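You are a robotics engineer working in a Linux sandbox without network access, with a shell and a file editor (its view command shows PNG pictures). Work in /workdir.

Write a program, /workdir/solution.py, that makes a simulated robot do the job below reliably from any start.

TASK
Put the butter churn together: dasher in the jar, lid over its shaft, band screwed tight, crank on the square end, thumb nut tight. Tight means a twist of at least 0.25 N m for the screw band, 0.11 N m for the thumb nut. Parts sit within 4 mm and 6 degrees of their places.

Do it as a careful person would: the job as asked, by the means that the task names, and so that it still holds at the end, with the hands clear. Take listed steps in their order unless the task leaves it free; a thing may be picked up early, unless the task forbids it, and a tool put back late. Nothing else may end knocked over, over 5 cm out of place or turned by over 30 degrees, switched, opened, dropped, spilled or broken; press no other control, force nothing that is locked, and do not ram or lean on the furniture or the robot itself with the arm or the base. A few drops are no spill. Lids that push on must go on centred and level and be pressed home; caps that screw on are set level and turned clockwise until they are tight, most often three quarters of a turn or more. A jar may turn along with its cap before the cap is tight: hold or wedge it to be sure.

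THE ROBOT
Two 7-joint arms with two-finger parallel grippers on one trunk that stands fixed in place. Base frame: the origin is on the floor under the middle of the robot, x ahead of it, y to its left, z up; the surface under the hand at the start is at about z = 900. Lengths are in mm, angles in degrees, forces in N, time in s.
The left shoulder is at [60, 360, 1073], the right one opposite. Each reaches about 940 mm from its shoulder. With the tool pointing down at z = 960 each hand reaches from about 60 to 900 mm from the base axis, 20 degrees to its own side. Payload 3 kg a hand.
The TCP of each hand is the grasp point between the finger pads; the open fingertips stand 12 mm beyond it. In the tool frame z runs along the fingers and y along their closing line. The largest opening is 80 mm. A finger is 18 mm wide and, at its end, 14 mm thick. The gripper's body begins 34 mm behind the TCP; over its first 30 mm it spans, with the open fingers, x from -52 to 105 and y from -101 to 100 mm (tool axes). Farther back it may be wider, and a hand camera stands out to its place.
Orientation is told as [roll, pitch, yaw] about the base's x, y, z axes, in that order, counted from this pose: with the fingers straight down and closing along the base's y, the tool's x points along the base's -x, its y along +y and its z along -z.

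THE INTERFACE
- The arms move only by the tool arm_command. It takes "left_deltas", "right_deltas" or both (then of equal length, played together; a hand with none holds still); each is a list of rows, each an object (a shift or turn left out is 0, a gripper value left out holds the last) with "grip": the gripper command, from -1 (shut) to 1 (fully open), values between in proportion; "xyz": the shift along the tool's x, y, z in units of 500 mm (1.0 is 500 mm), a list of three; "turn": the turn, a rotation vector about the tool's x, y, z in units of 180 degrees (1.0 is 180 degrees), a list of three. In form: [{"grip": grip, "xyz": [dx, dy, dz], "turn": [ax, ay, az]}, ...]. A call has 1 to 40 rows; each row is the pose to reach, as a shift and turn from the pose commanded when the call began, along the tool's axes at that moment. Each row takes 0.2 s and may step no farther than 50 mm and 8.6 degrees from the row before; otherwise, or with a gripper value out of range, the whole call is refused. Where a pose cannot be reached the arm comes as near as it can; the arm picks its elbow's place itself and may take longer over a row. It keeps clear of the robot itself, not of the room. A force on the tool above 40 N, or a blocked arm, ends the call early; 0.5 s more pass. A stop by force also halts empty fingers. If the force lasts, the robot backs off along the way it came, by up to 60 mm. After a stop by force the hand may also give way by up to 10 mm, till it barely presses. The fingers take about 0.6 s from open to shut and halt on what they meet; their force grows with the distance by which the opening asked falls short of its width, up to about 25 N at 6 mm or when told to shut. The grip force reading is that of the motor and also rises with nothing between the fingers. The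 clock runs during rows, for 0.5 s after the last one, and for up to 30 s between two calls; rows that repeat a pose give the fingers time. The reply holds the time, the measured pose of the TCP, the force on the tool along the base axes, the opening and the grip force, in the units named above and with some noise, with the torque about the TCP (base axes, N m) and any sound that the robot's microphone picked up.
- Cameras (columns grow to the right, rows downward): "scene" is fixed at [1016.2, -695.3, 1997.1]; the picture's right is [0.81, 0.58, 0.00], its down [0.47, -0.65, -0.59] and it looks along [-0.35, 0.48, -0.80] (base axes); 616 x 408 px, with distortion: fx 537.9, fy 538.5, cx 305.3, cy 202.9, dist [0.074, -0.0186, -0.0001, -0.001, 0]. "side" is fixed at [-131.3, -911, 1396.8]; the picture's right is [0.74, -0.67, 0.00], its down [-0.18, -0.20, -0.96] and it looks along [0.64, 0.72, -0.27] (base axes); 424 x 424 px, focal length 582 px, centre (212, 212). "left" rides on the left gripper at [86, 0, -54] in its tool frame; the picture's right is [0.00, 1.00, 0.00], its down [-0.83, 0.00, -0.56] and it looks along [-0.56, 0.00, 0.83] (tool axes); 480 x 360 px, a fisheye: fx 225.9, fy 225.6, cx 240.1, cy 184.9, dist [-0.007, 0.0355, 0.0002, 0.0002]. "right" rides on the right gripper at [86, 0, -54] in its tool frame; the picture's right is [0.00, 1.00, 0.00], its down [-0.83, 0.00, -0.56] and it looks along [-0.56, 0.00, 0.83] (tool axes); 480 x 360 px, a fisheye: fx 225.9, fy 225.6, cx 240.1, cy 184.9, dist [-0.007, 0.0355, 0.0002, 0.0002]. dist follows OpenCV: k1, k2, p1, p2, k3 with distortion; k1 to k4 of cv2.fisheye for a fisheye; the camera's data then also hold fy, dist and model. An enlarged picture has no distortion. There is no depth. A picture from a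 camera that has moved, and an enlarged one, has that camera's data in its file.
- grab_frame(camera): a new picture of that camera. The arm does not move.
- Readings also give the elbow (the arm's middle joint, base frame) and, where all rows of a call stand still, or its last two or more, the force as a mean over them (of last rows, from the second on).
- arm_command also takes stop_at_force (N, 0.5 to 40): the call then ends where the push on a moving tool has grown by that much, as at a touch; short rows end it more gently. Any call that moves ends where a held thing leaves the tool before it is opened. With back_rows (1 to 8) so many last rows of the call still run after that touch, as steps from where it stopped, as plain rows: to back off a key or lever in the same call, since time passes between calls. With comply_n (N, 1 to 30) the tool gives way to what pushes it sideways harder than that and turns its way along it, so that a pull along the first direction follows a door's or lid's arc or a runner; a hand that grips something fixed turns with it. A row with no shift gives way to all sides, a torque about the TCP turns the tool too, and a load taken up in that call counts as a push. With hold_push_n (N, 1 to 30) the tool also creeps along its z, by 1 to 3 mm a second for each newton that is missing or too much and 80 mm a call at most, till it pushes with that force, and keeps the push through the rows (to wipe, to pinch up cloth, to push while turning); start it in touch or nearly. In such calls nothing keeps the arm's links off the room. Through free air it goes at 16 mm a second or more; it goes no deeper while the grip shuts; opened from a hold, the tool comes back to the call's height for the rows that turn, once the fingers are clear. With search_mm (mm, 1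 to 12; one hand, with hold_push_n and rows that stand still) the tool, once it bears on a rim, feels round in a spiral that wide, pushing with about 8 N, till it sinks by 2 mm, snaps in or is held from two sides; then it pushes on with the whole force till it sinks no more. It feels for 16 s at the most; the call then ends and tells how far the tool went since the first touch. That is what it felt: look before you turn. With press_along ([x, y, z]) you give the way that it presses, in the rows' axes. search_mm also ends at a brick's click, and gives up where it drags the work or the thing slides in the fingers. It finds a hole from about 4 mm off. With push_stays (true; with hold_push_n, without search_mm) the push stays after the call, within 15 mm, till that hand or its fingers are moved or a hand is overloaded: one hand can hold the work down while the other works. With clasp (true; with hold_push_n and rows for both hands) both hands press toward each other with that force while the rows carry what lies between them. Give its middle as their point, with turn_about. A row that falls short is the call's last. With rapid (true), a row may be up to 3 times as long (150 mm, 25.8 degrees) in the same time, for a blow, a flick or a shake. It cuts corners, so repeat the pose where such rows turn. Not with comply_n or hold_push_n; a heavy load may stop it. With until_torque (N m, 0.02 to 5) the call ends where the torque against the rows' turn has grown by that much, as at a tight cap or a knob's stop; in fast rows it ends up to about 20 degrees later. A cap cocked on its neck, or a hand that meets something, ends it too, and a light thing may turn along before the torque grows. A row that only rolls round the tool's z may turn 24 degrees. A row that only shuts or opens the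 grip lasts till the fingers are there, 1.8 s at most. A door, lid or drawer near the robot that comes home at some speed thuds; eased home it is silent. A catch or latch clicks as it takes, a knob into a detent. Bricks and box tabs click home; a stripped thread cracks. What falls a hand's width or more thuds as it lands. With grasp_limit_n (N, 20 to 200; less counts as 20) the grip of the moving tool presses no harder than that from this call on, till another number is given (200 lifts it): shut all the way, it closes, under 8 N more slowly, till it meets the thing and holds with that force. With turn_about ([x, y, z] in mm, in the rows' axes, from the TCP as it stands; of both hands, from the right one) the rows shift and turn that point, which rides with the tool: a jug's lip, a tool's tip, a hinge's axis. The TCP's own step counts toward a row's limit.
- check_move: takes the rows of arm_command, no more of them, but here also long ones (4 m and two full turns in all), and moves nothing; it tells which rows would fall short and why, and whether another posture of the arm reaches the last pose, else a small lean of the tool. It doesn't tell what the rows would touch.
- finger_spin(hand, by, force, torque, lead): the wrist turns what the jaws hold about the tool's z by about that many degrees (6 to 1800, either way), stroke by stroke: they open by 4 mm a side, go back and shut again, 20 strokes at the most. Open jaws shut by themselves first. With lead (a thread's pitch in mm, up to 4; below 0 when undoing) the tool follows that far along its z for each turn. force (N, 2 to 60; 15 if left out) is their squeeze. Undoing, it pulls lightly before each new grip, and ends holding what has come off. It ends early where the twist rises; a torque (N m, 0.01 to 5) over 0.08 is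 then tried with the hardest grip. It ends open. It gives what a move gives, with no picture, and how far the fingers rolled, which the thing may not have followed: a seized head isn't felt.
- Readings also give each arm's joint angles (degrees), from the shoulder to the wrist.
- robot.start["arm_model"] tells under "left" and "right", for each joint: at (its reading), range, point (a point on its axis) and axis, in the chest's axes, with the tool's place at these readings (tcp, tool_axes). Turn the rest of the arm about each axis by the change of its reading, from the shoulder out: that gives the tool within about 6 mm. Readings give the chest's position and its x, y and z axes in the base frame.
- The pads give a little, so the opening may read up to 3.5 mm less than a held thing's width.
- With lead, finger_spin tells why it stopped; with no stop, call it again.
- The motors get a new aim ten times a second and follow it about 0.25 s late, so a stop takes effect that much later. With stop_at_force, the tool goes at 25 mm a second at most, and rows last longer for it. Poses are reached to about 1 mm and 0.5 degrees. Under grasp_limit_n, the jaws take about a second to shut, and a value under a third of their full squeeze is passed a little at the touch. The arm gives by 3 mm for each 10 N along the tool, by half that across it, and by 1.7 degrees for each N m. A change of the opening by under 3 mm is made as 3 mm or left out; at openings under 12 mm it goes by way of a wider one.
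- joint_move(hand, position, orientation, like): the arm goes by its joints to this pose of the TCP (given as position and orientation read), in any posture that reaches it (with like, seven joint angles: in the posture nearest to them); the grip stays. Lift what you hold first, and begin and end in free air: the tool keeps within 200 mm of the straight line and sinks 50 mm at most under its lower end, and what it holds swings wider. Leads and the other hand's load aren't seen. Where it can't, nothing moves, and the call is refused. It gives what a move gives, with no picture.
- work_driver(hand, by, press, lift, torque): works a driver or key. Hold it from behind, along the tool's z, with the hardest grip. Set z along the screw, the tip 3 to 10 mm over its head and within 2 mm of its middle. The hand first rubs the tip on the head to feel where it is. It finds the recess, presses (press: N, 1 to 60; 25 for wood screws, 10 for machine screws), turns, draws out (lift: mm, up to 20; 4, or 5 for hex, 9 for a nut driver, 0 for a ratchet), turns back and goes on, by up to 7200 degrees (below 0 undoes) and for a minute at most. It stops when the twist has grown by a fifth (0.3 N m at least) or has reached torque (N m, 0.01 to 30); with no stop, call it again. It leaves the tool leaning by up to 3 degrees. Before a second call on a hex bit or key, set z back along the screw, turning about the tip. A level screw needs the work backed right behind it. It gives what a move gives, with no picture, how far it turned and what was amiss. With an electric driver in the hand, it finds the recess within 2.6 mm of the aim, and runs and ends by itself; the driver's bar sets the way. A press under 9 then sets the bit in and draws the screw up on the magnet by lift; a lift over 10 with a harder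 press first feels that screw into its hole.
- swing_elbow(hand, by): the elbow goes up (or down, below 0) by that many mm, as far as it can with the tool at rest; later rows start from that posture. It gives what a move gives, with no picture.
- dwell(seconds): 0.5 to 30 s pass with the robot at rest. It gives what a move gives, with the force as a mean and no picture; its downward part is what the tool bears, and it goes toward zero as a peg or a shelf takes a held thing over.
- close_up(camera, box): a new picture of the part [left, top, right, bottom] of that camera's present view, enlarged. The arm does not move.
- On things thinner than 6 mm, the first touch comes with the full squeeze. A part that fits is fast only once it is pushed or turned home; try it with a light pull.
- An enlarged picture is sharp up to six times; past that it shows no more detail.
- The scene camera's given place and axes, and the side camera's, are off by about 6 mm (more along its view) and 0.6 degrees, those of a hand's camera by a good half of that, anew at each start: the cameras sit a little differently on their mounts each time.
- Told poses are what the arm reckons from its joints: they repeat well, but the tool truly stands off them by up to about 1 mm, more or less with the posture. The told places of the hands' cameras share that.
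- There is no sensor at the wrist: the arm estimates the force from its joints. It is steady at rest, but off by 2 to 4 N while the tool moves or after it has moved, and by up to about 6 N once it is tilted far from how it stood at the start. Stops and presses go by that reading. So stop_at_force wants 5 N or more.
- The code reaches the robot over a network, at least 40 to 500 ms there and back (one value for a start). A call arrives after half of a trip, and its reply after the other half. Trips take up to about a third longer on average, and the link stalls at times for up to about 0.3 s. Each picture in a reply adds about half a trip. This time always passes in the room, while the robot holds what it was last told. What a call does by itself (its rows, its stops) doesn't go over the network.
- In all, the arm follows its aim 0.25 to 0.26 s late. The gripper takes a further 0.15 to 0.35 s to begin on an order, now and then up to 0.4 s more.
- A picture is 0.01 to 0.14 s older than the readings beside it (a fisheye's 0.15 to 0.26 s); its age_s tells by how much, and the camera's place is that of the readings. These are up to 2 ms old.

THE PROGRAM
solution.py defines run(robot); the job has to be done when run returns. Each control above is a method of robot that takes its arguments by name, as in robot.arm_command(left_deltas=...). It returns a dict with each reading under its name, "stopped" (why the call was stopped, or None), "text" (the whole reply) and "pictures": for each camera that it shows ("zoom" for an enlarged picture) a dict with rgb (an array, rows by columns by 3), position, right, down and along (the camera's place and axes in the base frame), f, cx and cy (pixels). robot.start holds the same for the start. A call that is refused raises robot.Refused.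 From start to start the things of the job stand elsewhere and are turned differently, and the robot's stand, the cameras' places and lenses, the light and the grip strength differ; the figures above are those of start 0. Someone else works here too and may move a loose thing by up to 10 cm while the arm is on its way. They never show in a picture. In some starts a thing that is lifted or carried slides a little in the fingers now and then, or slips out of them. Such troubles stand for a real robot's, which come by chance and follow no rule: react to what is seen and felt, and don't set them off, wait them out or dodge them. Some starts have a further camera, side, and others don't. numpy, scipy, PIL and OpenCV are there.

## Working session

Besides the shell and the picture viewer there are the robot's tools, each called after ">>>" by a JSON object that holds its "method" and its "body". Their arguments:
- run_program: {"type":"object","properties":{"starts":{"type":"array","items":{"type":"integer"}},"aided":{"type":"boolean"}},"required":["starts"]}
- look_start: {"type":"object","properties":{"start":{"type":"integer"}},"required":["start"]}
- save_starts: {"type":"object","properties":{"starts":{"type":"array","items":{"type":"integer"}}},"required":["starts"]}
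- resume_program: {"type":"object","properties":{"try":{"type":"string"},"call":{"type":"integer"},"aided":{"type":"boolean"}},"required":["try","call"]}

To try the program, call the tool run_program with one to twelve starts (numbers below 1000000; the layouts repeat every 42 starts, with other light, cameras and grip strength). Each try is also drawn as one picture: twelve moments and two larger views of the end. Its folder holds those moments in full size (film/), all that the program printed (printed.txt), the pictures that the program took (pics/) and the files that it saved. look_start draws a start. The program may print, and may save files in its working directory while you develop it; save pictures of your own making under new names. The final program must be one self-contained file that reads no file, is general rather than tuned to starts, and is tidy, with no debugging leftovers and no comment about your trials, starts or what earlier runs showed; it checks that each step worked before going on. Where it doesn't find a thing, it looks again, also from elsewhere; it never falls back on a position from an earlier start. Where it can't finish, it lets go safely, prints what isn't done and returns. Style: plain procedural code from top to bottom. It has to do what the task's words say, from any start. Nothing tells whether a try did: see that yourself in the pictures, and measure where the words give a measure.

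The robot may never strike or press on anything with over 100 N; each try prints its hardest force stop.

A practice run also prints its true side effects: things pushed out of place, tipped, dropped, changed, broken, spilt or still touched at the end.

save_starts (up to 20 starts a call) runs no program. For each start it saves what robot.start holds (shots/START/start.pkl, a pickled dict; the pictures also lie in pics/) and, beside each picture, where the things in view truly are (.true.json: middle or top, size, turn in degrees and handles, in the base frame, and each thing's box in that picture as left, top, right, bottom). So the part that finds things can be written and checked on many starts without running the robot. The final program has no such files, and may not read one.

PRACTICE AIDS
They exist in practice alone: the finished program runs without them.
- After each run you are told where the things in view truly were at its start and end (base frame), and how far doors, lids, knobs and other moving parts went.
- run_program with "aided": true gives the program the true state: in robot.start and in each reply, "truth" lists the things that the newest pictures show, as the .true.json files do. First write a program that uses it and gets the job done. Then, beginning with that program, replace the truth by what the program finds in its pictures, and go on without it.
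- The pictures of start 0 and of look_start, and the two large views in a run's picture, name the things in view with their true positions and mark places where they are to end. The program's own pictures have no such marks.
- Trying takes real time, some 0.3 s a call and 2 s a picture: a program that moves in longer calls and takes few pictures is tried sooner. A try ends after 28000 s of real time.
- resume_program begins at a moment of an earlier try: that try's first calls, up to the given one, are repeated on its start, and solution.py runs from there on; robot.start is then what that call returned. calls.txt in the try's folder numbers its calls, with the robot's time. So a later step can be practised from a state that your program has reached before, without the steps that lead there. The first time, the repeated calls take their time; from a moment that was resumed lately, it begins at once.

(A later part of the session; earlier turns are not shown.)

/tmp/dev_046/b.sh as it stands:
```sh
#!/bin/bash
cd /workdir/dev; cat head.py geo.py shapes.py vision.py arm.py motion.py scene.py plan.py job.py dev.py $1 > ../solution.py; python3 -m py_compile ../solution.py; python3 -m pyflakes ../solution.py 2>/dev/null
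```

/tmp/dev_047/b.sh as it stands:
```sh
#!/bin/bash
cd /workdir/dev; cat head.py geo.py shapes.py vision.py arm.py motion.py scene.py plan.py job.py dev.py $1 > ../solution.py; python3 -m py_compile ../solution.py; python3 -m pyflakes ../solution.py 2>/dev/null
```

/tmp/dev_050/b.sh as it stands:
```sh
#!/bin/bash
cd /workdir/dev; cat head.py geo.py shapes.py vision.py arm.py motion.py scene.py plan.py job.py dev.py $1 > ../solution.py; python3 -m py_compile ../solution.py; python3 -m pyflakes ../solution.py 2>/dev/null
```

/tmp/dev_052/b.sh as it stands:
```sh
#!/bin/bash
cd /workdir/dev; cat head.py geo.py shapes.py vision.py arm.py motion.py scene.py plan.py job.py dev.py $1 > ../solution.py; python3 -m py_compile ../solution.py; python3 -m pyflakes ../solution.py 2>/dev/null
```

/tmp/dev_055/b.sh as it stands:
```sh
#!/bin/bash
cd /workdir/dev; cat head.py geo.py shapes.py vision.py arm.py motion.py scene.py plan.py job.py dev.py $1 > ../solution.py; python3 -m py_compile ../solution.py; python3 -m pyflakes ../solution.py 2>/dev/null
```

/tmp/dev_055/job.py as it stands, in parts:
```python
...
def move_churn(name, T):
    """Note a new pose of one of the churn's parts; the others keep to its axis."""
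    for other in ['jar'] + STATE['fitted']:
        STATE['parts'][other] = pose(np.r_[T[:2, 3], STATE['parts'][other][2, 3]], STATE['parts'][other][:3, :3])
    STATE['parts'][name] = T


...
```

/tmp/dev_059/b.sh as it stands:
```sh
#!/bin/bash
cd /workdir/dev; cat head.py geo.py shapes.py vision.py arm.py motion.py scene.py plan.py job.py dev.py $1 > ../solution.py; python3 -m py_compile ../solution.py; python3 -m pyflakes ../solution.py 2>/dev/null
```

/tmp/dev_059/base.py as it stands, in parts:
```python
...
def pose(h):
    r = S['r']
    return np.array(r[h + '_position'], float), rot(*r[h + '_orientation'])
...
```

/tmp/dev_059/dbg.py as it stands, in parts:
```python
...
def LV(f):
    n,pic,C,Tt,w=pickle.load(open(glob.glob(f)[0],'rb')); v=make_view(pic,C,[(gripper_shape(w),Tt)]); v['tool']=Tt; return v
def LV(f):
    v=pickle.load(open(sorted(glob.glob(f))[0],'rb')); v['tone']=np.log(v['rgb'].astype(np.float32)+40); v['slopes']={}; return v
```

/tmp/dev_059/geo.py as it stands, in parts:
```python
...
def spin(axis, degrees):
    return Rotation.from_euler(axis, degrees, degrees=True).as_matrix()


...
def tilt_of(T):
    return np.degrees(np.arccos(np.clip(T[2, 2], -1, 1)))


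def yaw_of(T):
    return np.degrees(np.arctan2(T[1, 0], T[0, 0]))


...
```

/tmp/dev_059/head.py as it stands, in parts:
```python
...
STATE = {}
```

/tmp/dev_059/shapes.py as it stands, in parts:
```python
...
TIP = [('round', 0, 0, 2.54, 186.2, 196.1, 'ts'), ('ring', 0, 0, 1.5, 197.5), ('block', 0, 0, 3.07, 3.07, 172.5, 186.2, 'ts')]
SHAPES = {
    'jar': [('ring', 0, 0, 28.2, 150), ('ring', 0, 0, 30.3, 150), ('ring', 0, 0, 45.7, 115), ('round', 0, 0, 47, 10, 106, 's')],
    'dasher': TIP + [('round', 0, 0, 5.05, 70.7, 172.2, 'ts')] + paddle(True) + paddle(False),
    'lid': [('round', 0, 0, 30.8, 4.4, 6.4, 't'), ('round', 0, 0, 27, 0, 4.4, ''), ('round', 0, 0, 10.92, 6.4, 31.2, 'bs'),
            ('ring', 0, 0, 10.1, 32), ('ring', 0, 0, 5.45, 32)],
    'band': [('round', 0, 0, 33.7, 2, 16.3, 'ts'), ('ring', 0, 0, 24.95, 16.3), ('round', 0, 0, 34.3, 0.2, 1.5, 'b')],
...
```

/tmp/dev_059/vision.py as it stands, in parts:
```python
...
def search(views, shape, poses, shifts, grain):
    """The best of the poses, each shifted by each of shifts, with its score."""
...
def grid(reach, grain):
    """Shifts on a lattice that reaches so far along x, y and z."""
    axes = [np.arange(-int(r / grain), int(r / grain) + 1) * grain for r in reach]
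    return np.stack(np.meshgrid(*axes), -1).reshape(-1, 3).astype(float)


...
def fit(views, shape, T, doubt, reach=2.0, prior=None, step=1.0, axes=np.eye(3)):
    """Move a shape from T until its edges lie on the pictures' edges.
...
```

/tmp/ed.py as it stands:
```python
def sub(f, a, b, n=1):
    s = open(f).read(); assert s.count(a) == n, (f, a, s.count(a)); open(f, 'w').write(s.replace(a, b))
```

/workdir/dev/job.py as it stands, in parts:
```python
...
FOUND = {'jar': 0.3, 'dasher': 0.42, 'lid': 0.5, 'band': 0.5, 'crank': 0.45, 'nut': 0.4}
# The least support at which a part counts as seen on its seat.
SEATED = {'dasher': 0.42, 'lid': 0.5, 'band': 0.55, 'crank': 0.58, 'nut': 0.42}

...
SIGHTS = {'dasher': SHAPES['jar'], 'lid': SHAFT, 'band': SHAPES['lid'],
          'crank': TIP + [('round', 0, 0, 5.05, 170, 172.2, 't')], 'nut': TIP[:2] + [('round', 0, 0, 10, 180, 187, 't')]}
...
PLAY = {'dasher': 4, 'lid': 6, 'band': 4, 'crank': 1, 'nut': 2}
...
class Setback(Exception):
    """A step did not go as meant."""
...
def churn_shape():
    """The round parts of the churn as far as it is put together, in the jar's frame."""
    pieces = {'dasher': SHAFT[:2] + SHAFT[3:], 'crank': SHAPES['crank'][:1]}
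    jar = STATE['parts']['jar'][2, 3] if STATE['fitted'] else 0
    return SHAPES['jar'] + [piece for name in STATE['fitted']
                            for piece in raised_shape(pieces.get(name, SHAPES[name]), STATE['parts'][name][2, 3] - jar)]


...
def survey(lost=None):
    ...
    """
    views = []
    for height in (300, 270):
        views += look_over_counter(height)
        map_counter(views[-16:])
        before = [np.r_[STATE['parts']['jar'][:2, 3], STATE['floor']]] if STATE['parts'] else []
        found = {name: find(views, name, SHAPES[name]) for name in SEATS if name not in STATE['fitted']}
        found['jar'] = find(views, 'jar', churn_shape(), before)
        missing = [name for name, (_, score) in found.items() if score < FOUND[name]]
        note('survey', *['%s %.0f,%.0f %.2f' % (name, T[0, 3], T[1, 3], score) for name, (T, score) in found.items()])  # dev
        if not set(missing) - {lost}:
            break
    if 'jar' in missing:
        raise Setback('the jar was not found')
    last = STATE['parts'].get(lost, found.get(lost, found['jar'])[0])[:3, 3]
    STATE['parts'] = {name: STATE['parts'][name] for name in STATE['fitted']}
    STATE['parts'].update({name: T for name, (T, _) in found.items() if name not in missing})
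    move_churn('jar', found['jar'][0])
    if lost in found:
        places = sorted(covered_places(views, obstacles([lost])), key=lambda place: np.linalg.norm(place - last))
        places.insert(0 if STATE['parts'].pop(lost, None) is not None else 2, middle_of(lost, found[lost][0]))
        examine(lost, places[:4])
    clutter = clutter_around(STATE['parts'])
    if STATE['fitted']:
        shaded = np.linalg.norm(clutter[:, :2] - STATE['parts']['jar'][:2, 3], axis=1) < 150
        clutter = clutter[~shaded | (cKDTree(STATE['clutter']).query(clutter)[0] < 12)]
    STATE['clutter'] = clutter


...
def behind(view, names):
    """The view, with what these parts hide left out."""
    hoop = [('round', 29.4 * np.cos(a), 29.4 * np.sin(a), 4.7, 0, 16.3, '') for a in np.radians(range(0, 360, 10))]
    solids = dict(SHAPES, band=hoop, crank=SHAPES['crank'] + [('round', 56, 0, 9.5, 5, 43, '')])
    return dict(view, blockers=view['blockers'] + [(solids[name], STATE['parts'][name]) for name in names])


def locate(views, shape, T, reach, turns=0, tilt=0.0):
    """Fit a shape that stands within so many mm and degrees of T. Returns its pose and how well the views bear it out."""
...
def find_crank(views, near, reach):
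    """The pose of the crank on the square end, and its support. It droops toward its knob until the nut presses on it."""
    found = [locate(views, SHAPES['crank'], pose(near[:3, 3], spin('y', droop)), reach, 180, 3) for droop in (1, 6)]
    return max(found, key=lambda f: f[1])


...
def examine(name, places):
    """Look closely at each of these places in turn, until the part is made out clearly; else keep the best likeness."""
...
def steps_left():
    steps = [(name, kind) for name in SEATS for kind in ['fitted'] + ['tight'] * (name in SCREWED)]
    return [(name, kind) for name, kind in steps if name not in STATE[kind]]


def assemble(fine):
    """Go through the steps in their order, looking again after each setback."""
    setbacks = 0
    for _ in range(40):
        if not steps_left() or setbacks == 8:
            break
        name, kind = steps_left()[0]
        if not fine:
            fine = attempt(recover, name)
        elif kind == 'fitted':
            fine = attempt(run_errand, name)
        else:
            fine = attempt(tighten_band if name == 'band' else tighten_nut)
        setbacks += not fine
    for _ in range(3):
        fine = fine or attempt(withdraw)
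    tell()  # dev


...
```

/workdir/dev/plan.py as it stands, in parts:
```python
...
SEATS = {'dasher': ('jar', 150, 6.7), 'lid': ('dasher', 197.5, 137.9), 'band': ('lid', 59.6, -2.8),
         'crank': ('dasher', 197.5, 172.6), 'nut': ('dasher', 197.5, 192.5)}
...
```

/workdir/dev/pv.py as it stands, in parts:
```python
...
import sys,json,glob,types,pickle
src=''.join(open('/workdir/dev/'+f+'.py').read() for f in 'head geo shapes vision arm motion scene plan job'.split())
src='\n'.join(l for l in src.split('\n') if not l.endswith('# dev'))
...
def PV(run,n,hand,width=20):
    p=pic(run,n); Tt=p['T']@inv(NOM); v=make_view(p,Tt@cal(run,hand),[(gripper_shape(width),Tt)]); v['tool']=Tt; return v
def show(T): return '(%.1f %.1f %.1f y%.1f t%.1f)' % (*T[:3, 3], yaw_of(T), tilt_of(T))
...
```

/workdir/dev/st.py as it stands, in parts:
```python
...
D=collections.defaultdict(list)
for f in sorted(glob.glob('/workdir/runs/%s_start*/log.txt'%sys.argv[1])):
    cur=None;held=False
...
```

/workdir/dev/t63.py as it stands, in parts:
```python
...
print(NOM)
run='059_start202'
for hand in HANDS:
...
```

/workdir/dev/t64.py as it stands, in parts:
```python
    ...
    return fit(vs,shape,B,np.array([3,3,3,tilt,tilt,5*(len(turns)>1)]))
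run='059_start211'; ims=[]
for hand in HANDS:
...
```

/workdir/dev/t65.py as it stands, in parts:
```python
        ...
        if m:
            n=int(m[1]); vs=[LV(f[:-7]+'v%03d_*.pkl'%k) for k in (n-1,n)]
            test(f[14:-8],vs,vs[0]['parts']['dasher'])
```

```bash
cd /workdir/dev; cat > /tmp/e61.py <<'E'
exec(open('/tmp/ed.py').read())
import os; os.chdir('/workdir/dev')
sub('job.py',"""        missing = [name for name, (_, score) in found.items() if score < FOUND[name]]
""","""        jar = found['jar'][0][:2, 3]
        missing = [name for name, (T, score) in found.items() if score < FOUND[name] or 0 < np.linalg.norm(T[:2, 3] - jar) < 40]
""")
sub('job.py',"""        examine(lost, places[:4])
""","""        examine(lost, [place for place in places if np.linalg.norm(place[:2] - jar) > 40][:4])
""")
sub('job.py',"""        shaded = np.linalg.norm(clutter[:, :2] - STATE['parts']['jar'][:2, 3], axis=1) < 150
""","""        shaded = np.linalg.norm(clutter[:, :2] - jar, axis=1) < 150
""")
sub('job.py','''    """Go through the steps in their order, looking again after each setback."""
    setbacks = 0
    for _ in range(40):
        if not steps_left() or setbacks == 8:
            break
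        name, kind = steps_left()[0]
''','''    """Go through the steps in their order, looking again after each setback. No step is tried without end."""
    tries = []
    while steps_left() and tries.count(steps_left()[0]) < 24:
        name, kind = steps_left()[0]
        tries.append((name, kind))
''')
sub('job.py',"""        setbacks += not fine
""","")
E
python3 /tmp/e61.py; sed -n 88,122p job.py; sed -n '/^def assemble/,/^def run/p' job.py
cat > t68.py <<'E'
exec(open('pv.py').read())
import re
NZ=dict(jar=901,dasher=907.7,lid=1045.6,crank=1080.3)
SEL=sys.argv[1]
for f in sorted(glob.glob('/workdir/runs/%s_start*/log.txt'%SEL)):
    out=[]
    for l in open(f):
        m=re.search(r' v(\d+) seated (\w+) \([^)]*\) ([\d.]+)',l)
        if m:
            n,name=int(m[1]),m[2]; vs=[LV(f[:-7]+'v%03d_*.pkl'%k) for k in (n-1,n)]
            P=vs[0]['parts']; STATE['parts']=P; fitted=list(SEATS)[:list(SEATS).index(name)]
            vs=[behind(v,fitted) for v in vs]
            z=NZ[SEATS[name][0]]+SEATS[name][2]; exp=pose(np.r_[P[name][:2,3],z],spin('z',yaw_of(P[name])))
            T,s=find_crank(vs,exp,4) if name=='crank' else locate(vs,SHAPES[name],exp,4,45*(name=='dasher'),4*(name in ('lid','band')))
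            out.append('%s %s>%.2f dz%.1f t%.1f'%(name,m[3],s,T[2,3]-z,tilt_of(T)))
    print(f[14:-8],' | '.join(out),flush=True)
E
(python3 t68.py '053' > /tmp/o1.txt & python3 t68.py '05[478]' > /tmp/o2.txt; wait; cat /tmp/o1.txt /tmp/o2.txt)
```

```text
        park(hand)
    return views


def survey(lost=None):
    """Find the jar, the loose parts and whatever else stands about. What is not found is looked for again from elsewhere.

    A part that was lost may have fallen over, and is examined closely.
    """
    views = []
    for height in (300, 270):
        views += look_over_counter(height)
        map_counter(views[-16:])
        before = [np.r_[STATE['parts']['jar'][:2, 3], STATE['floor']]] if STATE['parts'] else []
        found = {name: find(views, name, SHAPES[name]) for name in SEATS if name not in STATE['fitted']}
        found['jar'] = find(views, 'jar', churn_shape(), before)
        jar = found['jar'][0][:2, 3]
        missing = [name for name, (T, score) in found.items() if score < FOUND[name] or 0 < np.linalg.norm(T[:2, 3] - jar) < 40]
        note('survey', *['%s %.0f,%.0f %.2f' % (name, T[0, 3], T[1, 3], score) for name, (T, score) in found.items()])  # dev
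        if not set(missing) - {lost}:
            break
    if 'jar' in missing:
        raise Setback('the jar was not found')
    last = STATE['parts'].get(lost, found.get(lost, found['jar'])[0])[:3, 3]
    STATE['parts'] = {name: STATE['parts'][name] for name in STATE['fitted']}
    STATE['parts'].update({name: T for name, (T, _) in found.items() if name not in missing})
    move_churn('jar', found['jar'][0])
    if lost in found:
        places = sorted(covered_places(views, obstacles([lost])), key=lambda place: np.linalg.norm(place - last))
        places.insert(0 if STATE['parts'].pop(lost, None) is not None else 2, middle_of(lost, found[lost][0]))
        examine(lost, [place for place in places if np.linalg.norm(place[:2] - jar) > 40][:4])
    clutter = clutter_around(STATE['parts'])
    if STATE['fitted']:
        shaded = np.linalg.norm(clutter[:, :2] - jar, axis=1) < 150
        clutter = clutter[~shaded | (cKDTree(STATE['clutter']).query(clutter)[0] < 12)]
def assemble(fine):
    """Go through the steps in their order, looking again after each setback. No step is tried without end."""
    tries = []
    while steps_left() and tries.count(steps_left()[0]) < 24:
        name, kind = steps_left()[0]
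        tries.append((name, kind))
        if not fine:
            fine = attempt(recover, name)
        elif kind == 'fitted':
            fine = attempt(run_errand, name)
        else:
            fine = attempt(tighten_band if name == 'band' else tighten_nut)
    for _ in range(3):
        fine = fine or attempt(withdraw)
    tell()  # dev


def run(robot):
053_start103 dasher 0.85>0.88 dz-1.0 t0.0 | lid 0.87>0.87 dz0.8 t0.8 | band 0.90>0.89 dz-1.7 t0.8 | crank 0.77>0.83 dz0.7 t5.2 | nut 0.73>0.74 dz0.5 t0.0
053_start58 dasher 0.64>0.87 dz-0.7 t0.0 | lid 0.82>0.81 dz0.5 t0.3 | band 0.91>0.91 dz-0.7 t0.7 | crank 0.77>0.84 dz0.9 t6.0 | nut 0.69>0.69 dz-1.0 t0.0
053_start63 dasher 0.77>0.82 dz-0.0 t0.0 | lid 0.94>0.94 dz-0.2 t0.5 | band 0.87>0.87 dz-1.0 t2.4 | crank 0.92>0.92 dz0.8 t5.5 | nut 0.72>0.76 dz-1.4 t0.0
053_start66 dasher 0.75>0.87 dz-0.3 t0.0 | lid 0.90>0.90 dz-0.4 t0.4 | band 0.93>0.93 dz-0.7 t0.9 | crank 0.81>0.84 dz0.6 t5.2 | nut 0.72>0.73 dz-1.2 t0.0
053_start69 dasher 0.57>0.70 dz-0.7 t0.0 | lid 0.77>0.77 dz0.6 t0.1 | band 0.86>0.87 dz-0.8 t0.6 | crank 0.69>0.84 dz0.6 t5.6 | nut 0.65>0.64 dz-1.1 t0.0
053_start71 dasher 0.82>0.85 dz0.0 t0.0 | lid 0.82>0.83 dz-0.1 t0.5 | band 0.90>0.90 dz-0.5 t2.0 | crank 0.72>0.81 dz1.1 t7.0 | nut 0.62>0.63 dz-0.3 t0.0
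053_start84 dasher 0.79>0.80 dz-0.2 t0.0 | lid 0.89>0.89 dz-0.2 t0.4 | band 0.90>0.90 dz-0.8 t0.7 | crank 0.76>0.87 dz0.5 t7.2 | nut 0.66>0.65 dz-0.8 t0.0
053_start85 dasher 0.66>0.65 dz-0.3 t0.0 | lid 0.84>0.84 dz0.5 t0.4 | band 0.91>0.91 dz-1.1 t0.9 | crank 0.70>0.75 dz0.8 t5.1 | nut 0.76>0.77 dz-1.5 t0.0
053_start86 dasher 0.77>0.69 dz0.8 t0.0 | lid 0.71>0.73 dz0.6 t0.3 | band 0.86>0.86 dz0.1 t1.5 | crank 0.88>0.89 dz1.5 t4.1
053_start87 dasher 0.84>0.89 dz-0.1 t0.0 | lid 0.87>0.87 dz0.1 t0.8 | band 0.81>0.86 dz-0.4 t1.6 | crank 0.74>0.81 dz0.7 t5.4 | nut 0.76>0.76 dz-1.3 t0.0
053_start88 dasher 0.50>0.78 dz-0.2 t0.0 | lid 0.72>0.71 dz-0.1 t0.6 | band 0.86>0.86 dz-0.6 t2.1 | crank 0.71>0.85 dz0.1 t5.2 | nut 0.76>0.79 dz-1.5 t0.0
053_start90 dasher 0.84>0.85 dz-0.0 t0.0 | lid 0.90>0.90 dz-0.3 t0.3 | band 0.92>0.92 dz-0.4 t0.6 | crank 0.78>0.84 dz0.5 t4.8 | nut 0.72>0.72 dz-0.9 t0.0
057_start66 dasher 0.80>0.85 dz-0.5 t0.0 | lid 0.80>0.80 dz-0.4 t0.4 | band 0.90>0.90 dz0.2 t0.4 | crank 0.82>0.83 dz1.2 t4.2 | nut 0.67>0.68 dz-1.0 t0.0
057_start90 dasher 0.77>0.88 dz-0.3 t0.0 | lid 0.91>0.91 dz0.9 t0.0 | band 0.95>0.95 dz-0.3 t0.1 | crank 0.74>0.86 dz0.2 t4.7 | nut 0.76>0.76 dz-1.0 t0.0
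058_start37 dasher 0.82>0.77 dz0.2 t0.0 | lid 0.87>0.87 dz0.9 t0.4 | band 0.88>0.88 dz-0.1 t0.7 | crank 0.76>0.88 dz1.1 t6.5 | nut 0.65>0.64 dz-0.6 t0.0
058_start39 dasher 0.76>0.85 dz0.2 t0.0 | lid 0.91>0.91 dz0.5 t0.2 | band 0.97>0.97 dz-0.6 t1.1 | crank 0.73>0.85 dz1.2 t4.5 | nut 0.62>0.62 dz-1.9 t0.0
058_start40 dasher 0.66>0.68 dz-0.1 t0.0 | lid 0.88>0.88 dz0.1 t0.3 | band 0.81>0.81 dz-1.1 t2.0 | crank 0.50>0.55 dz-0.4 t2.7 | nut 0.75>0.74 dz-0.9 t0.0
058_start86 dasher 0.71>0.72 dz0.2 t0.0 | lid 0.83>0.84 dz0.4 t0.4 | band 0.91>0.91 dz0.4 t0.8 | crank 0.91>0.92 dz0.9 t4.4 | nut 0.69>0.72 dz-1.0 t0.0
```

```bash
cd /workdir/dev; sed -i "s/'band': 0.55, 'crank': 0.58, 'nut': 0.42}/'band': 0.55, 'crank': 0.63, 'nut': 0.42}/" job.py; cat > t69.py <<'E'
exec(open('pv.py').read())
import re
NZ=dict(jar=901,dasher=907.7,lid=1045.6,crank=1080.3)
rng=np.random.default_rng(0)
def sight(vs,name,P):
    STATE['parts']=P; STATE['fitted']=list(SEATS)[:list(SEATS).index(name)]; guide=SEATS[name][0]
    jar,s0=locate(vs,churn_shape(),P['jar'],12); move_churn('jar',jar)
    T,s=locate(vs,SIGHTS[name],P[guide],PLAY[name],45*(name in ('lid','crank')))
    if name=='nut':
        T = search(vs, TIP[:2], T, grid([1.3, 1.3, 0.7], 0.3), 0.3)[0]
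        T, s = fit(vs, TIP[:2], T, np.array([1, 1, 0.5, 0, 0, 0]), 0.5, step=0.4)
    return s0,T,s
def nominal(P):
    d=rng.uniform(-4,4,2)
    return {k:pose(np.r_[T[:2,3]+d*(k!='nut'),NZ.get(k,T[2,3])],T[:3,:3]) for k,T in P.items()}
if sys.argv[1]=='p':
    for run,hand,ns,name,xy,yaw in [('059_start202','left',(333,335),'crank',(670.3,79),0),('059_start202','left',(400,402),'crank',(670.3,79),0),('059_start211','right',(268,270),'nut',(691.3,-38.4),-8),('059_start211','right',(336,338),'nut',(691.3,-38.4),-8)]:
        vs=[PV(run,n,hand) for n in ns]
        for k in range(4):
            P=nominal({k:pose(np.r_[xy,1037.4],spin('z',yaw)@spin('y',6*(k=='crank'))) for k in ['jar','dasher','lid','band','crank']})
            s0,T,s=sight(vs,name,P); print(run,ns,'%.2f'%s0,show(T),'%.2f'%s,flush=True)
for f in sorted(glob.glob('/workdir/runs/%s_start*/log.txt'%sys.argv[-1])):
    out=[]; L=open(f).read().split('\n')
    for i,l in enumerate(L):
        m=re.search(r' v(\d+) see churn \([^)]*\) ([\d.]+)',l)
        m2=m and re.search(r' see (jar|dasher|lid) \(([-\d.]+) ([-\d.]+) ([\d.]+)[^)]*\) ([\d.]+)',L[i+1])
        if m2:
            n=int(m[1]); vs=[LV(f[:-7]+'v%03d_*.pkl'%k) for k in (n-1,n)]
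            if not vs[0]['held']: continue
            name=vs[0]['held'][1]
            for k in (0,1): STATE['parts']=vs[k]['parts']; vs[k]=behind(vs[k],[name])
            s0,T,s=sight(vs,name,nominal(vs[1]['parts']))
            out.append('%s %s>%.2f %s>%.2f d%.1f'%(name,m[2],s0,m2[5],s,np.hypot(T[0,3]-float(m2[2]),T[1,3]-float(m2[3]))))
    print(f[14:-8],' | '.join(out),flush=True)
E
(python3 t69.py '053' > /tmp/o1.txt & python3 t69.py p '05[278]' > /tmp/o2.txt; wait; cat /tmp/o1.txt /tmp/o2.txt)
```

```text
053_start103 dasher 0.75>0.75 0.75>0.75 d0.0 | lid 0.65>0.66 0.89>0.88 d0.0 | band 0.72>0.72 0.69>0.68 d0.1 | crank 0.55>0.55 0.61>0.61 d0.1 | nut 0.49>0.46 0.78>0.78 d0.0
053_start58 dasher 0.76>0.70 0.77>0.77 d0.0 | lid 0.72>0.71 0.88>0.88 d0.0 | band 0.79>0.76 0.91>0.91 d0.0 | crank 0.69>0.68 0.83>0.84 d0.1 | nut 0.54>0.56 0.81>0.81 d0.1 | nut 0.44>0.49 0.74>0.74 d0.1
053_start63 dasher 0.80>0.80 0.82>0.81 d0.1 | lid 0.76>0.76 0.86>0.87 d0.0 | band 0.77>0.78 0.85>0.85 d0.0 | crank 0.71>0.70 0.79>0.79 d0.1 | nut 0.60>0.65 0.85>0.85 d0.0
053_start66 dasher 0.78>0.78 0.78>0.78 d0.1 | lid 0.71>0.72 0.75>0.84 d0.2 | band 0.77>0.75 0.86>0.86 d0.0 | crank 0.67>0.71 0.81>0.80 d0.0 | nut 0.53>0.54 0.76>0.76 d0.1
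053_start69 dasher 0.76>0.80 0.77>0.76 d0.0 | lid 0.72>0.72 0.82>0.82 d0.0 | band 0.71>0.72 0.82>0.83 d0.1 | crank 0.67>0.70 0.79>0.81 d0.0 | nut 0.70>0.69 0.87>0.87 d0.0
053_start71 dasher 0.80>0.80 0.80>0.80 d0.1 | lid 0.77>0.77 0.87>0.88 d0.0 | band 0.82>0.78 0.88>0.88 d0.1 | crank 0.69>0.69 0.81>0.81 d0.0 | nut 0.55>0.52 0.88>0.88 d0.0
053_start84 dasher 0.81>0.81 0.81>0.81 d0.2 | lid 0.76>0.75 0.90>0.90 d0.0 | band 0.75>0.76 0.86>0.86 d0.1 | crank 0.64>0.63 0.64>0.64 d0.0 | nut 0.55>0.54 0.80>0.81 d0.0
053_start85 dasher 0.71>0.70 0.71>0.70 d0.1 | lid 0.67>0.68 0.82>0.80 d0.0 | band 0.80>0.79 0.85>0.85 d0.1 | crank 0.58>0.58 0.74>0.77 d0.0 | nut 0.53>0.55 0.73>0.75 d0.0
053_start86 dasher 0.78>0.78 0.78>0.78 d0.1 | lid 0.73>0.73 0.85>0.85 d0.1 | band 0.77>0.74 0.88>0.88 d0.0 | crank 0.77>0.77 0.63>0.65 d0.0
053_start87 dasher 0.79>0.79 0.79>0.79 d0.0 | lid 0.70>0.71 0.81>0.81 d0.0 | band 0.68>0.65 0.70>0.70 d0.0 | crank 0.76>0.77 0.84>0.84 d0.1 | nut 0.53>0.53 0.71>0.71 d0.0
053_start88 dasher 0.83>0.84 0.84>0.84 d0.1 | lid 0.79>0.79 0.91>0.91 d0.0 | band 0.81>0.79 0.82>0.83 d0.0 | crank 0.50>0.55 0.72>0.72 d0.1 | nut 0.49>0.52 0.74>0.74 d0.0
053_start90 dasher 0.80>0.80 0.80>0.80 d0.0 | lid 0.75>0.76 0.93>0.93 d0.0 | band 0.78>0.80 0.90>0.90 d0.1 | crank 0.67>0.66 0.78>0.78 d0.0 | nut 0.52>0.53 0.84>0.84 d0.0
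cal left 0.9487714 [-2.57 -1.64  0.79]
059_start202 (333, 335) 0.56 (669.8 77.8 907.7 y-3.3 t0.0) 0.71
059_start202 (333, 335) 0.57 (669.8 77.8 907.7 y-3.3 t0.0) 0.71
059_start202 (333, 335) 0.57 (669.9 77.8 907.7 y-3.4 t0.0) 0.73
059_start202 (333, 335) 0.57 (669.8 77.8 907.7 y-3.3 t0.0) 0.71
059_start202 (400, 402) 0.61 (670.1 77.7 908.2 y-2.4 t0.0) 0.77
059_start202 (400, 402) 0.61 (670.1 77.7 908.2 y-2.4 t0.0) 0.77
059_start202 (400, 402) 0.63 (670.1 77.7 908.2 y-2.4 t0.0) 0.77
059_start202 (400, 402) 0.61 (670.1 77.7 908.2 y-2.4 t0.0) 0.77
cal right 0.9054089 [0.17 0.6  2.69]
059_start211 (268, 270) 0.63 (691.1 -38.1 907.5 y-8.0 t0.0) 0.88
059_start211 (268, 270) 0.63 (691.1 -38.1 907.5 y-8.0 t0.0) 0.88
059_start211 (268, 270) 0.63 (691.1 -38.1 907.5 y-8.0 t0.0) 0.88
059_start211 (268, 270) 0.63 (691.1 -38.1 907.5 y-8.0 t0.0) 0.88
059_start211 (336, 338) 0.63 (691.3 -38.0 907.2 y-8.0 t0.0) 0.89
059_start211 (336, 338) 0.63 (691.3 -38.0 907.2 y-8.0 t0.0) 0.89
059_start211 (336, 338) 0.63 (691.3 -38.0 907.2 y-8.0 t0.0) 0.89
059_start211 (336, 338) 0.63 (691.3 -38.0 907.2 y-8.0 t0.0) 0.89
052_start103 dasher 0.78>0.79 0.79>0.79 d0.0 | lid 0.68>0.67 0.65>0.83 d0.1 | band 0.75>0.79 0.86>0.86 d0.0 | crank 0.67>0.72 0.46>0.84 d3.5 | crank 0.68>0.70 0.52>0.85 d5.7 | crank 0.70>0.73 0.42>0.82 d2.6 | crank 0.70>0.75 0.58>0.78 d2.1 | nut 0.57>0.59 0.74>0.79 d0.0
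052_start28 dasher 0.75>0.76 0.71>0.76 d0.3 | lid 0.72>0.70 0.87>0.87 d0.0 | band 0.76>0.74 0.82>0.82 d0.1 | crank 0.62>0.62 0.66>0.69 d0.1 | nut 0.46>0.44 0.73>0.74 d0.0
052_start52 dasher 0.74>0.75 0.74>0.74 d0.0 | lid 0.79>0.79 0.89>0.89 d0.1 | band 0.73>0.72 0.84>0.84 d0.0 | crank 0.63>0.59 0.75>0.75 d0.0 | nut 0.51>0.52 0.87>0.87 d0.0
052_start58 dasher 0.70>0.72 0.70>0.70 d0.0
052_start59 dasher 0.78>0.78 0.79>0.78 d0.0 | lid 0.79>0.77 0.85>0.85 d0.1 | band 0.67>0.69 0.72>0.73 d0.0 | crank 0.51>0.68 0.76>0.79 d0.2 | nut 0.46>0.57 0.70>0.70 d0.1
052_start63 dasher 0.79>0.79 0.79>0.79 d0.0 | lid 0.78>0.78 0.86>0.85 d0.0 | band 0.76>0.73 0.77>0.75 d0.0 | crank 0.80>0.81 0.49>0.79 d5.5 | crank 0.84>0.83 0.46>0.80 d5.0 | crank 0.57>0.61 0.70>0.72 d0.0 | nut 0.48>0.48 0.85>0.85 d0.0
052_start64 dasher 0.77>0.78 0.76>0.76 d0.0 | lid 0.78>0.77 0.83>0.84 d0.0 | band 0.78>0.76 0.87>0.87 d0.0 | crank 0.71>0.76 0.68>0.68 d0.0 | nut 0.52>0.53 0.71>0.70 d0.0
052_start65 dasher 0.77>0.77 0.76>0.77 d0.0 | lid 0.74>0.75 0.87>0.87 d0.0 | band 0.76>0.77 0.88>0.88 d0.1 | crank 0.75>0.75 0.85>0.84 d0.1 | nut 0.70>0.70 0.89>0.89 d0.0
052_start66 dasher 0.77>0.77 0.77>0.77 d0.1 | lid 0.79>0.79 0.84>0.84 d0.0 | band 0.81>0.79 0.89>0.89 d0.0 | crank 0.62>0.63 0.80>0.82 d0.1 | nut 0.49>0.51 0.69>0.71 d0.0
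052_start68 dasher 0.81>0.81 0.81>0.81 d0.1 | lid 0.78>0.79 0.91>0.91 d0.0 | band 0.76>0.76 0.87>0.87 d0.0 | crank 0.78>0.77 0.80>0.79 d0.6 | nut 0.53>0.55 0.71>0.72 d0.0
052_start69 dasher 0.78>0.79 0.78>0.78 d0.0 | lid 0.72>0.74 0.84>0.84 d0.0 | band 0.72>0.73 0.84>0.83 d0.0 | crank 0.63>0.68 0.74>0.75 d0.0 | nut 0.55>0.55 0.74>0.74 d0.1
052_start89 dasher 0.78>0.79 0.78>0.78 d1.3 | lid 0.76>0.75 0.84>0.85 d0.0 | band 0.79>0.77 0.88>0.87 d0.0 | crank 0.58>0.53 0.80>0.80 d0.0 | nut 0.68>0.68 0.85>0.85 d0.0
057_start66 dasher 0.74>0.78 0.75>0.78 d0.6 | lid 0.70>0.67 0.80>0.78 d0.1 | band 0.82>0.80 0.85>0.85 d0.1 | crank 0.68>0.69 0.77>0.78 d0.0 | nut 0.46>0.41 0.81>0.80 d0.0
057_start90 dasher 0.80>0.81 0.80>0.80 d0.0 | lid 0.67>0.67 0.89>0.87 d0.1 | band 0.74>0.80 0.70>0.74 d0.1 | crank 0.62>0.63 0.82>0.83 d0.0 | nut 0.60>0.64 0.73>0.74 d0.1
058_start37 dasher 0.75>0.75 0.75>0.75 d0.0 | lid 0.73>0.73 0.86>0.85 d0.0 | band 0.79>0.77 0.89>0.89 d0.0 | crank 0.67>0.69 0.80>0.78 d0.1 | nut 0.52>0.51 0.61>0.62 d0.0
058_start39 dasher 0.79>0.79 0.79>0.79 d0.0 | lid 0.71>0.73 0.87>0.85 d0.0 | band 0.77>0.79 0.90>0.90 d0.1 | crank 0.59>0.63 0.78>0.79 d0.0 | nut 0.65>0.66 0.87>0.87 d0.0
058_start40 dasher 0.81>0.81 0.81>0.81 d0.0 | lid 0.80>0.80 0.87>0.87 d0.0 | band 0.69>0.68 0.80>0.80 d0.1 | nut 0.58>0.58 0.82>0.82 d0.0
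058_start86 dasher 0.77>0.77 0.77>0.77 d0.0 | lid 0.70>0.72 0.74>0.84 d0.2 | band 0.80>0.80 0.90>0.90 d0.0 | crank 0.63>0.68 0.61>0.82 d0.1 | nut 0.63>0.65 0.87>0.87 d0.0
```

```bash
cd /workdir/dev; cat > res.py <<'E'

_check_seat = check_seat
def check_seat(name, hand, over):
    if name not in STATE.setdefault('doubted', []):
        STATE['doubted'].append(name)
        raise Setback('TEST doubt about the %s' % name)
    _check_seat(name, hand, over)
E
./b.sh res.py
```

```text
(no output)
```

>>> {"method": "run_program", "body": {"starts": [202,203], "aided": true}}

```text
start 202: the program ran to its end; ended at 2943 s after 1402 calls; force stops 0; side effects: none; picture: runs/060_start202/film.png
truly, at the start (base frame, mm): churn jar middle [674.0, 76.0, 975.0], turned 28.0 degrees; wooden dasher middle [774.0, 212.0, 999.0], turned 63.0 degrees; churn lid middle [616.0, 288.0, 916.0], turned 63.0 degrees; crank middle [694.0, -243.0, 921.0], turned -133.0 degrees; screw band middle [729.0, -61.0, 908.0], turned 110.0 degrees; thumb nut middle [624.0, -87.0, 907.0], turned -171.0 degrees; mesh strainer middle [870.0, -241.0, 1018.0], turned -38.0 degrees; mixing bowl middle [911.0, -274.0, 974.0], turned -90.0 degrees; salt shaker middle [866.0, -394.0, 935.0], turned -90.0 degrees
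truly, at the end (base frame, mm): churn jar middle [668.0, 83.0, 975.0], turned -118.0 degrees; wooden dasher middle [668.0, 82.0, 1006.0], turned -23.0 degrees; churn lid middle [668.0, 83.0, 1061.0], turned -80.0 degrees; crank middle [658.0, 57.0, 1101.0], turned -113.0 degrees; screw band middle [668.0, 83.0, 1046.0], turned -133.0 degrees; thumb nut middle [668.0, 82.0, 1101.0], turned 112.0 degrees
truly, parts that move: slow cooker dial turns from 0 (shut) to 180 (open) degrees: 0 at the start, 0 to 0 on the way, 0 at the end; top drawer slides from 0 (shut) to 465 (open) mm: 0 at the start, 0 to 0 on the way, 0 at the end; second drawer slides from 0 (shut) to 465 (open) mm: 0 at the start, 0 to 0 on the way, 0 at the end; left pantry cupboard door turns from 0 (shut) to 108 (open) degrees: 0 at the start, 0 to 0 on the way, 0 at the end
 -243, 921]y-133t0 nut[624, -87, 907]y-171t0
Setback: there is no clear way to take the lid.
1100 c502 v217 TRUTH jar[674, 76, 975]y28t0 dasher[673, 76, 1006]y55t0 lid[674, 76, 1061]y66t0 band[729, -61, 908]y110t0 crank[694, -243, 921]y-133t0 nut[624, -87, 907]y-171t0
Setback: there is no clear way to take the lid.
1191 c545 v236 TRUTH jar[674, 76, 975]y28t0 dasher[673, 76, 1006]y55t0 lid[674, 76, 1061]y66t0 band[729, -61, 908]y110t0 crank[694, -243, 921]y-133t0 nut[624, -87, 907]y-171t0
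Setback: there is no clear way to take the lid.
1284 c588 v255 TRUTH jar[674, 76, 975]y28t0 dasher[673, 76, 1006]y55t0 lid[674, 76, 1061]y66t0 band[729, -61, 908]y110t0 crank[694, -243, 921]y-133t0 nut[624, -87, 907]y-171t0
Setback: there is no clear way to take the lid.
1377 c631 v274 TRUTH jar[674, 76, 975]y28t0 dasher[673, 76, 1006]y55t0 lid[674, 76, 1061]y66t0 band[729, -61, 908]y110t0 crank[694, -243, 921]y-133t0 nut[624, -87, 907]y-171t0
Setback: there is no clear way to take the lid.
1468 c674 v293 TRUTH jar[674, 76, 975]y28t0 dasher[673, 76, 1006]y55t0 lid[674, 76, 1061]y66t0 band[729, -61, 908]y110t0 crank[694, -243, 921]y-133t0 nut[624, -87, 907]y-171t0
Setback: there is no clear way to take the lid.
1559 c717 v312 TRUTH jar[674, 76, 975]y28t0 dasher[673, 76, 1006]y55t0 lid[674, 76, 1061]y66t0 band[729, -61, 908]y110t0 crank[694, -243, 921]y-133t0 nut[624, -87, 907]y-171t0
Setback: there is no clear way to take the lid.
1649 c760 v331 TRUTH jar[674, 76, 975]y28t0 dasher[673, 76, 1006]y55t0 lid[674, 76, 1061]y66t0 band[729, -61, 908]y110t0 crank[694, -243, 921]y-133t0 nut[624, -87, 907]y-171t0
Setback: TEST doubt about the band.
1828 c856 v371 TRUTH jar[673, 75, 975]y28t0 dasher[673, 75, 1006]y55t0 lid[673, 74, 1061]y66t0 band[673, 75, 1051]y112t0 crank[694, -243, 921]y-133t0 nut[693, -134, 907]y-179t0
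Setback: TEST doubt about the crank.
2229 c1053 v426 TRUTH jar[667, 83, 975]y-118t0 dasher[669, 83, 1006]y-105t0 lid[668, 83, 1061]y-80t0 band[667, 83, 1046]y-133t0 crank[640, 90, 1098]y165t7 nut[693, -134, 907]y-179t0
Setback: TEST doubt about the nut.
2421 c1146 v464 TRUTH jar[667, 83, 975]y-118t0 dasher[667, 82, 1006]y-104t1 lid[668, 83, 1061]y-80t0 band[667, 83, 1046]y-133t0 crank[640, 90, 1099]y166t6 nut[668, 83, 1106]y-179t1
2942 c1402 v529 TRUTH jar[668, 83, 975]y-118t0 dasher[668, 82, 1006]y-23t0 lid[668, 83, 1061]y-80t0 band[668, 83, 1046]y-133t0 crank[658, 57, 1101]y-113t0 nut[668, 82, 1101]y112t0
The churn is put together; the band and the nut are tight.

start 203: the program ran to its end; ended at 1740 s after 802 calls; force stops 0; side effects: none; picture: runs/060_start203/film.png
truly, at the start (base frame, mm): churn jar middle [733.0, 1.0, 975.0], turned -9.0 degrees; wooden dasher middle [855.0, 30.0, 999.0], turned 155.0 degrees; churn lid middle [732.0, 151.0, 916.0], turned -166.0 degrees; crank middle [764.0, -359.0, 921.0], turned -41.0 degrees; screw band middle [811.0, -171.0, 908.0], turned -13.0 degrees; thumb nut middle [708.0, -205.0, 907.0], turned -72.0 degrees
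truly, at the end (base frame, mm): churn jar middle [733.0, -7.0, 975.0], turned 68.0 degrees; wooden dasher middle [733.0, -6.0, 1006.0], turned -7.0 degrees; churn lid middle [733.0, -7.0, 1061.0], turned -150.0 degrees; crank middle [739.0, 20.0, 1101.0], turned 77.0 degrees; screw band middle [733.0, -7.0, 1046.0], turned -41.0 degrees; thumb nut middle [733.0, -6.0, 1101.0], turned -58.0 degrees
truly, parts that move: top drawer slides from 0 (shut) to 465 (open) mm: 0 at the start, 0 to 0 on the way, 0 at the end; second drawer slides from 0 (shut) to 465 (open) mm: 0 at the start, 0 to 0 on the way, 0 at the end; slow cooker dial turns from 0 (shut) to 180 (open) degrees: 0 at the start, 0 to 0 on the way, 0 at the end; left pantry cupboard door turns from 0 (shut) to 108 (open) degrees: 0 at the start, 0 to 0 on the way, 0 at the end
Setback: the left hand did not get there (stopped in row 4 (left hand): the held thing left the tool; the commanded pose is now the measured one).
87 c47 v21 TRUTH jar[733, 1, 975]y-9t0 dasher[855, 29, 999]y158t0 lid[732, 151, 916]y-166t0 band[811, -171, 908]y-13t0 crank[764, -359, 921]y-41t0 nut[708, -205, 907]y-72t0
Setback: TEST doubt about the dasher.
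247 c115 v50 TRUTH jar[733, 1, 975]y-9t0 dasher[733, 2, 1006]y150t0 lid[732, 151, 916]y-166t0 band[811, -171, 908]y-13t0 crank[764, -359, 921]y-41t0 nut[708, -205, 907]y-72t0
Setback: TEST doubt about the lid.
486 c208 v88 TRUTH jar[733, 1, 975]y-9t0 dasher[733, 2, 1006]y150t0 lid[734, 1, 1061]y134t0 band[811, -171, 908]y-13t0 crank[764, -359, 921]y-41t0 nut[708, -205, 907]y-72t0
Setback: TEST doubt about the band.
679 c306 v128 TRUTH jar[733, 2, 975]y-9t0 dasher[734, 2, 1006]y150t0 lid[733, 2, 1061]y134t0 band[733, 2, 1051]y-18t0 crank[764, -359, 921]y-41t0 nut[708, -205, 907]y-72t0
Setback: TEST doubt about the crank.
1000 c461 v176 TRUTH jar[730, -6, 975]y73t0 dasher[730, -6, 1006]y-126t0 lid[730, -6, 1061]y-145t0 band[730, -6, 1046]y-36t0 crank[754, -22, 1098]y-36t7 nut[708, -205, 907]y-72t0
Setback: TEST doubt about the nut.
1202 c554 v214 TRUTH jar[730, -6, 975]y73t0 dasher[730, -5, 1006]y-126t0 lid[730, -6, 1061]y-145t0 band[730, -6, 1046]y-36t0 crank[754, -22, 1098]y-36t7 nut[730, -6, 1106]y-53t0
1739 c802 v283 TRUTH jar[733, -7, 975]y68t0 dasher[733, -6, 1006]y-7t0 lid[733, -7, 1061]y-150t0 band[733, -7, 1046]y-41t0 crank[739, 20, 1101]y77t0 nut[733, -6, 1101]y-58t0
The churn is put together; the band and the nut are tight.
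```

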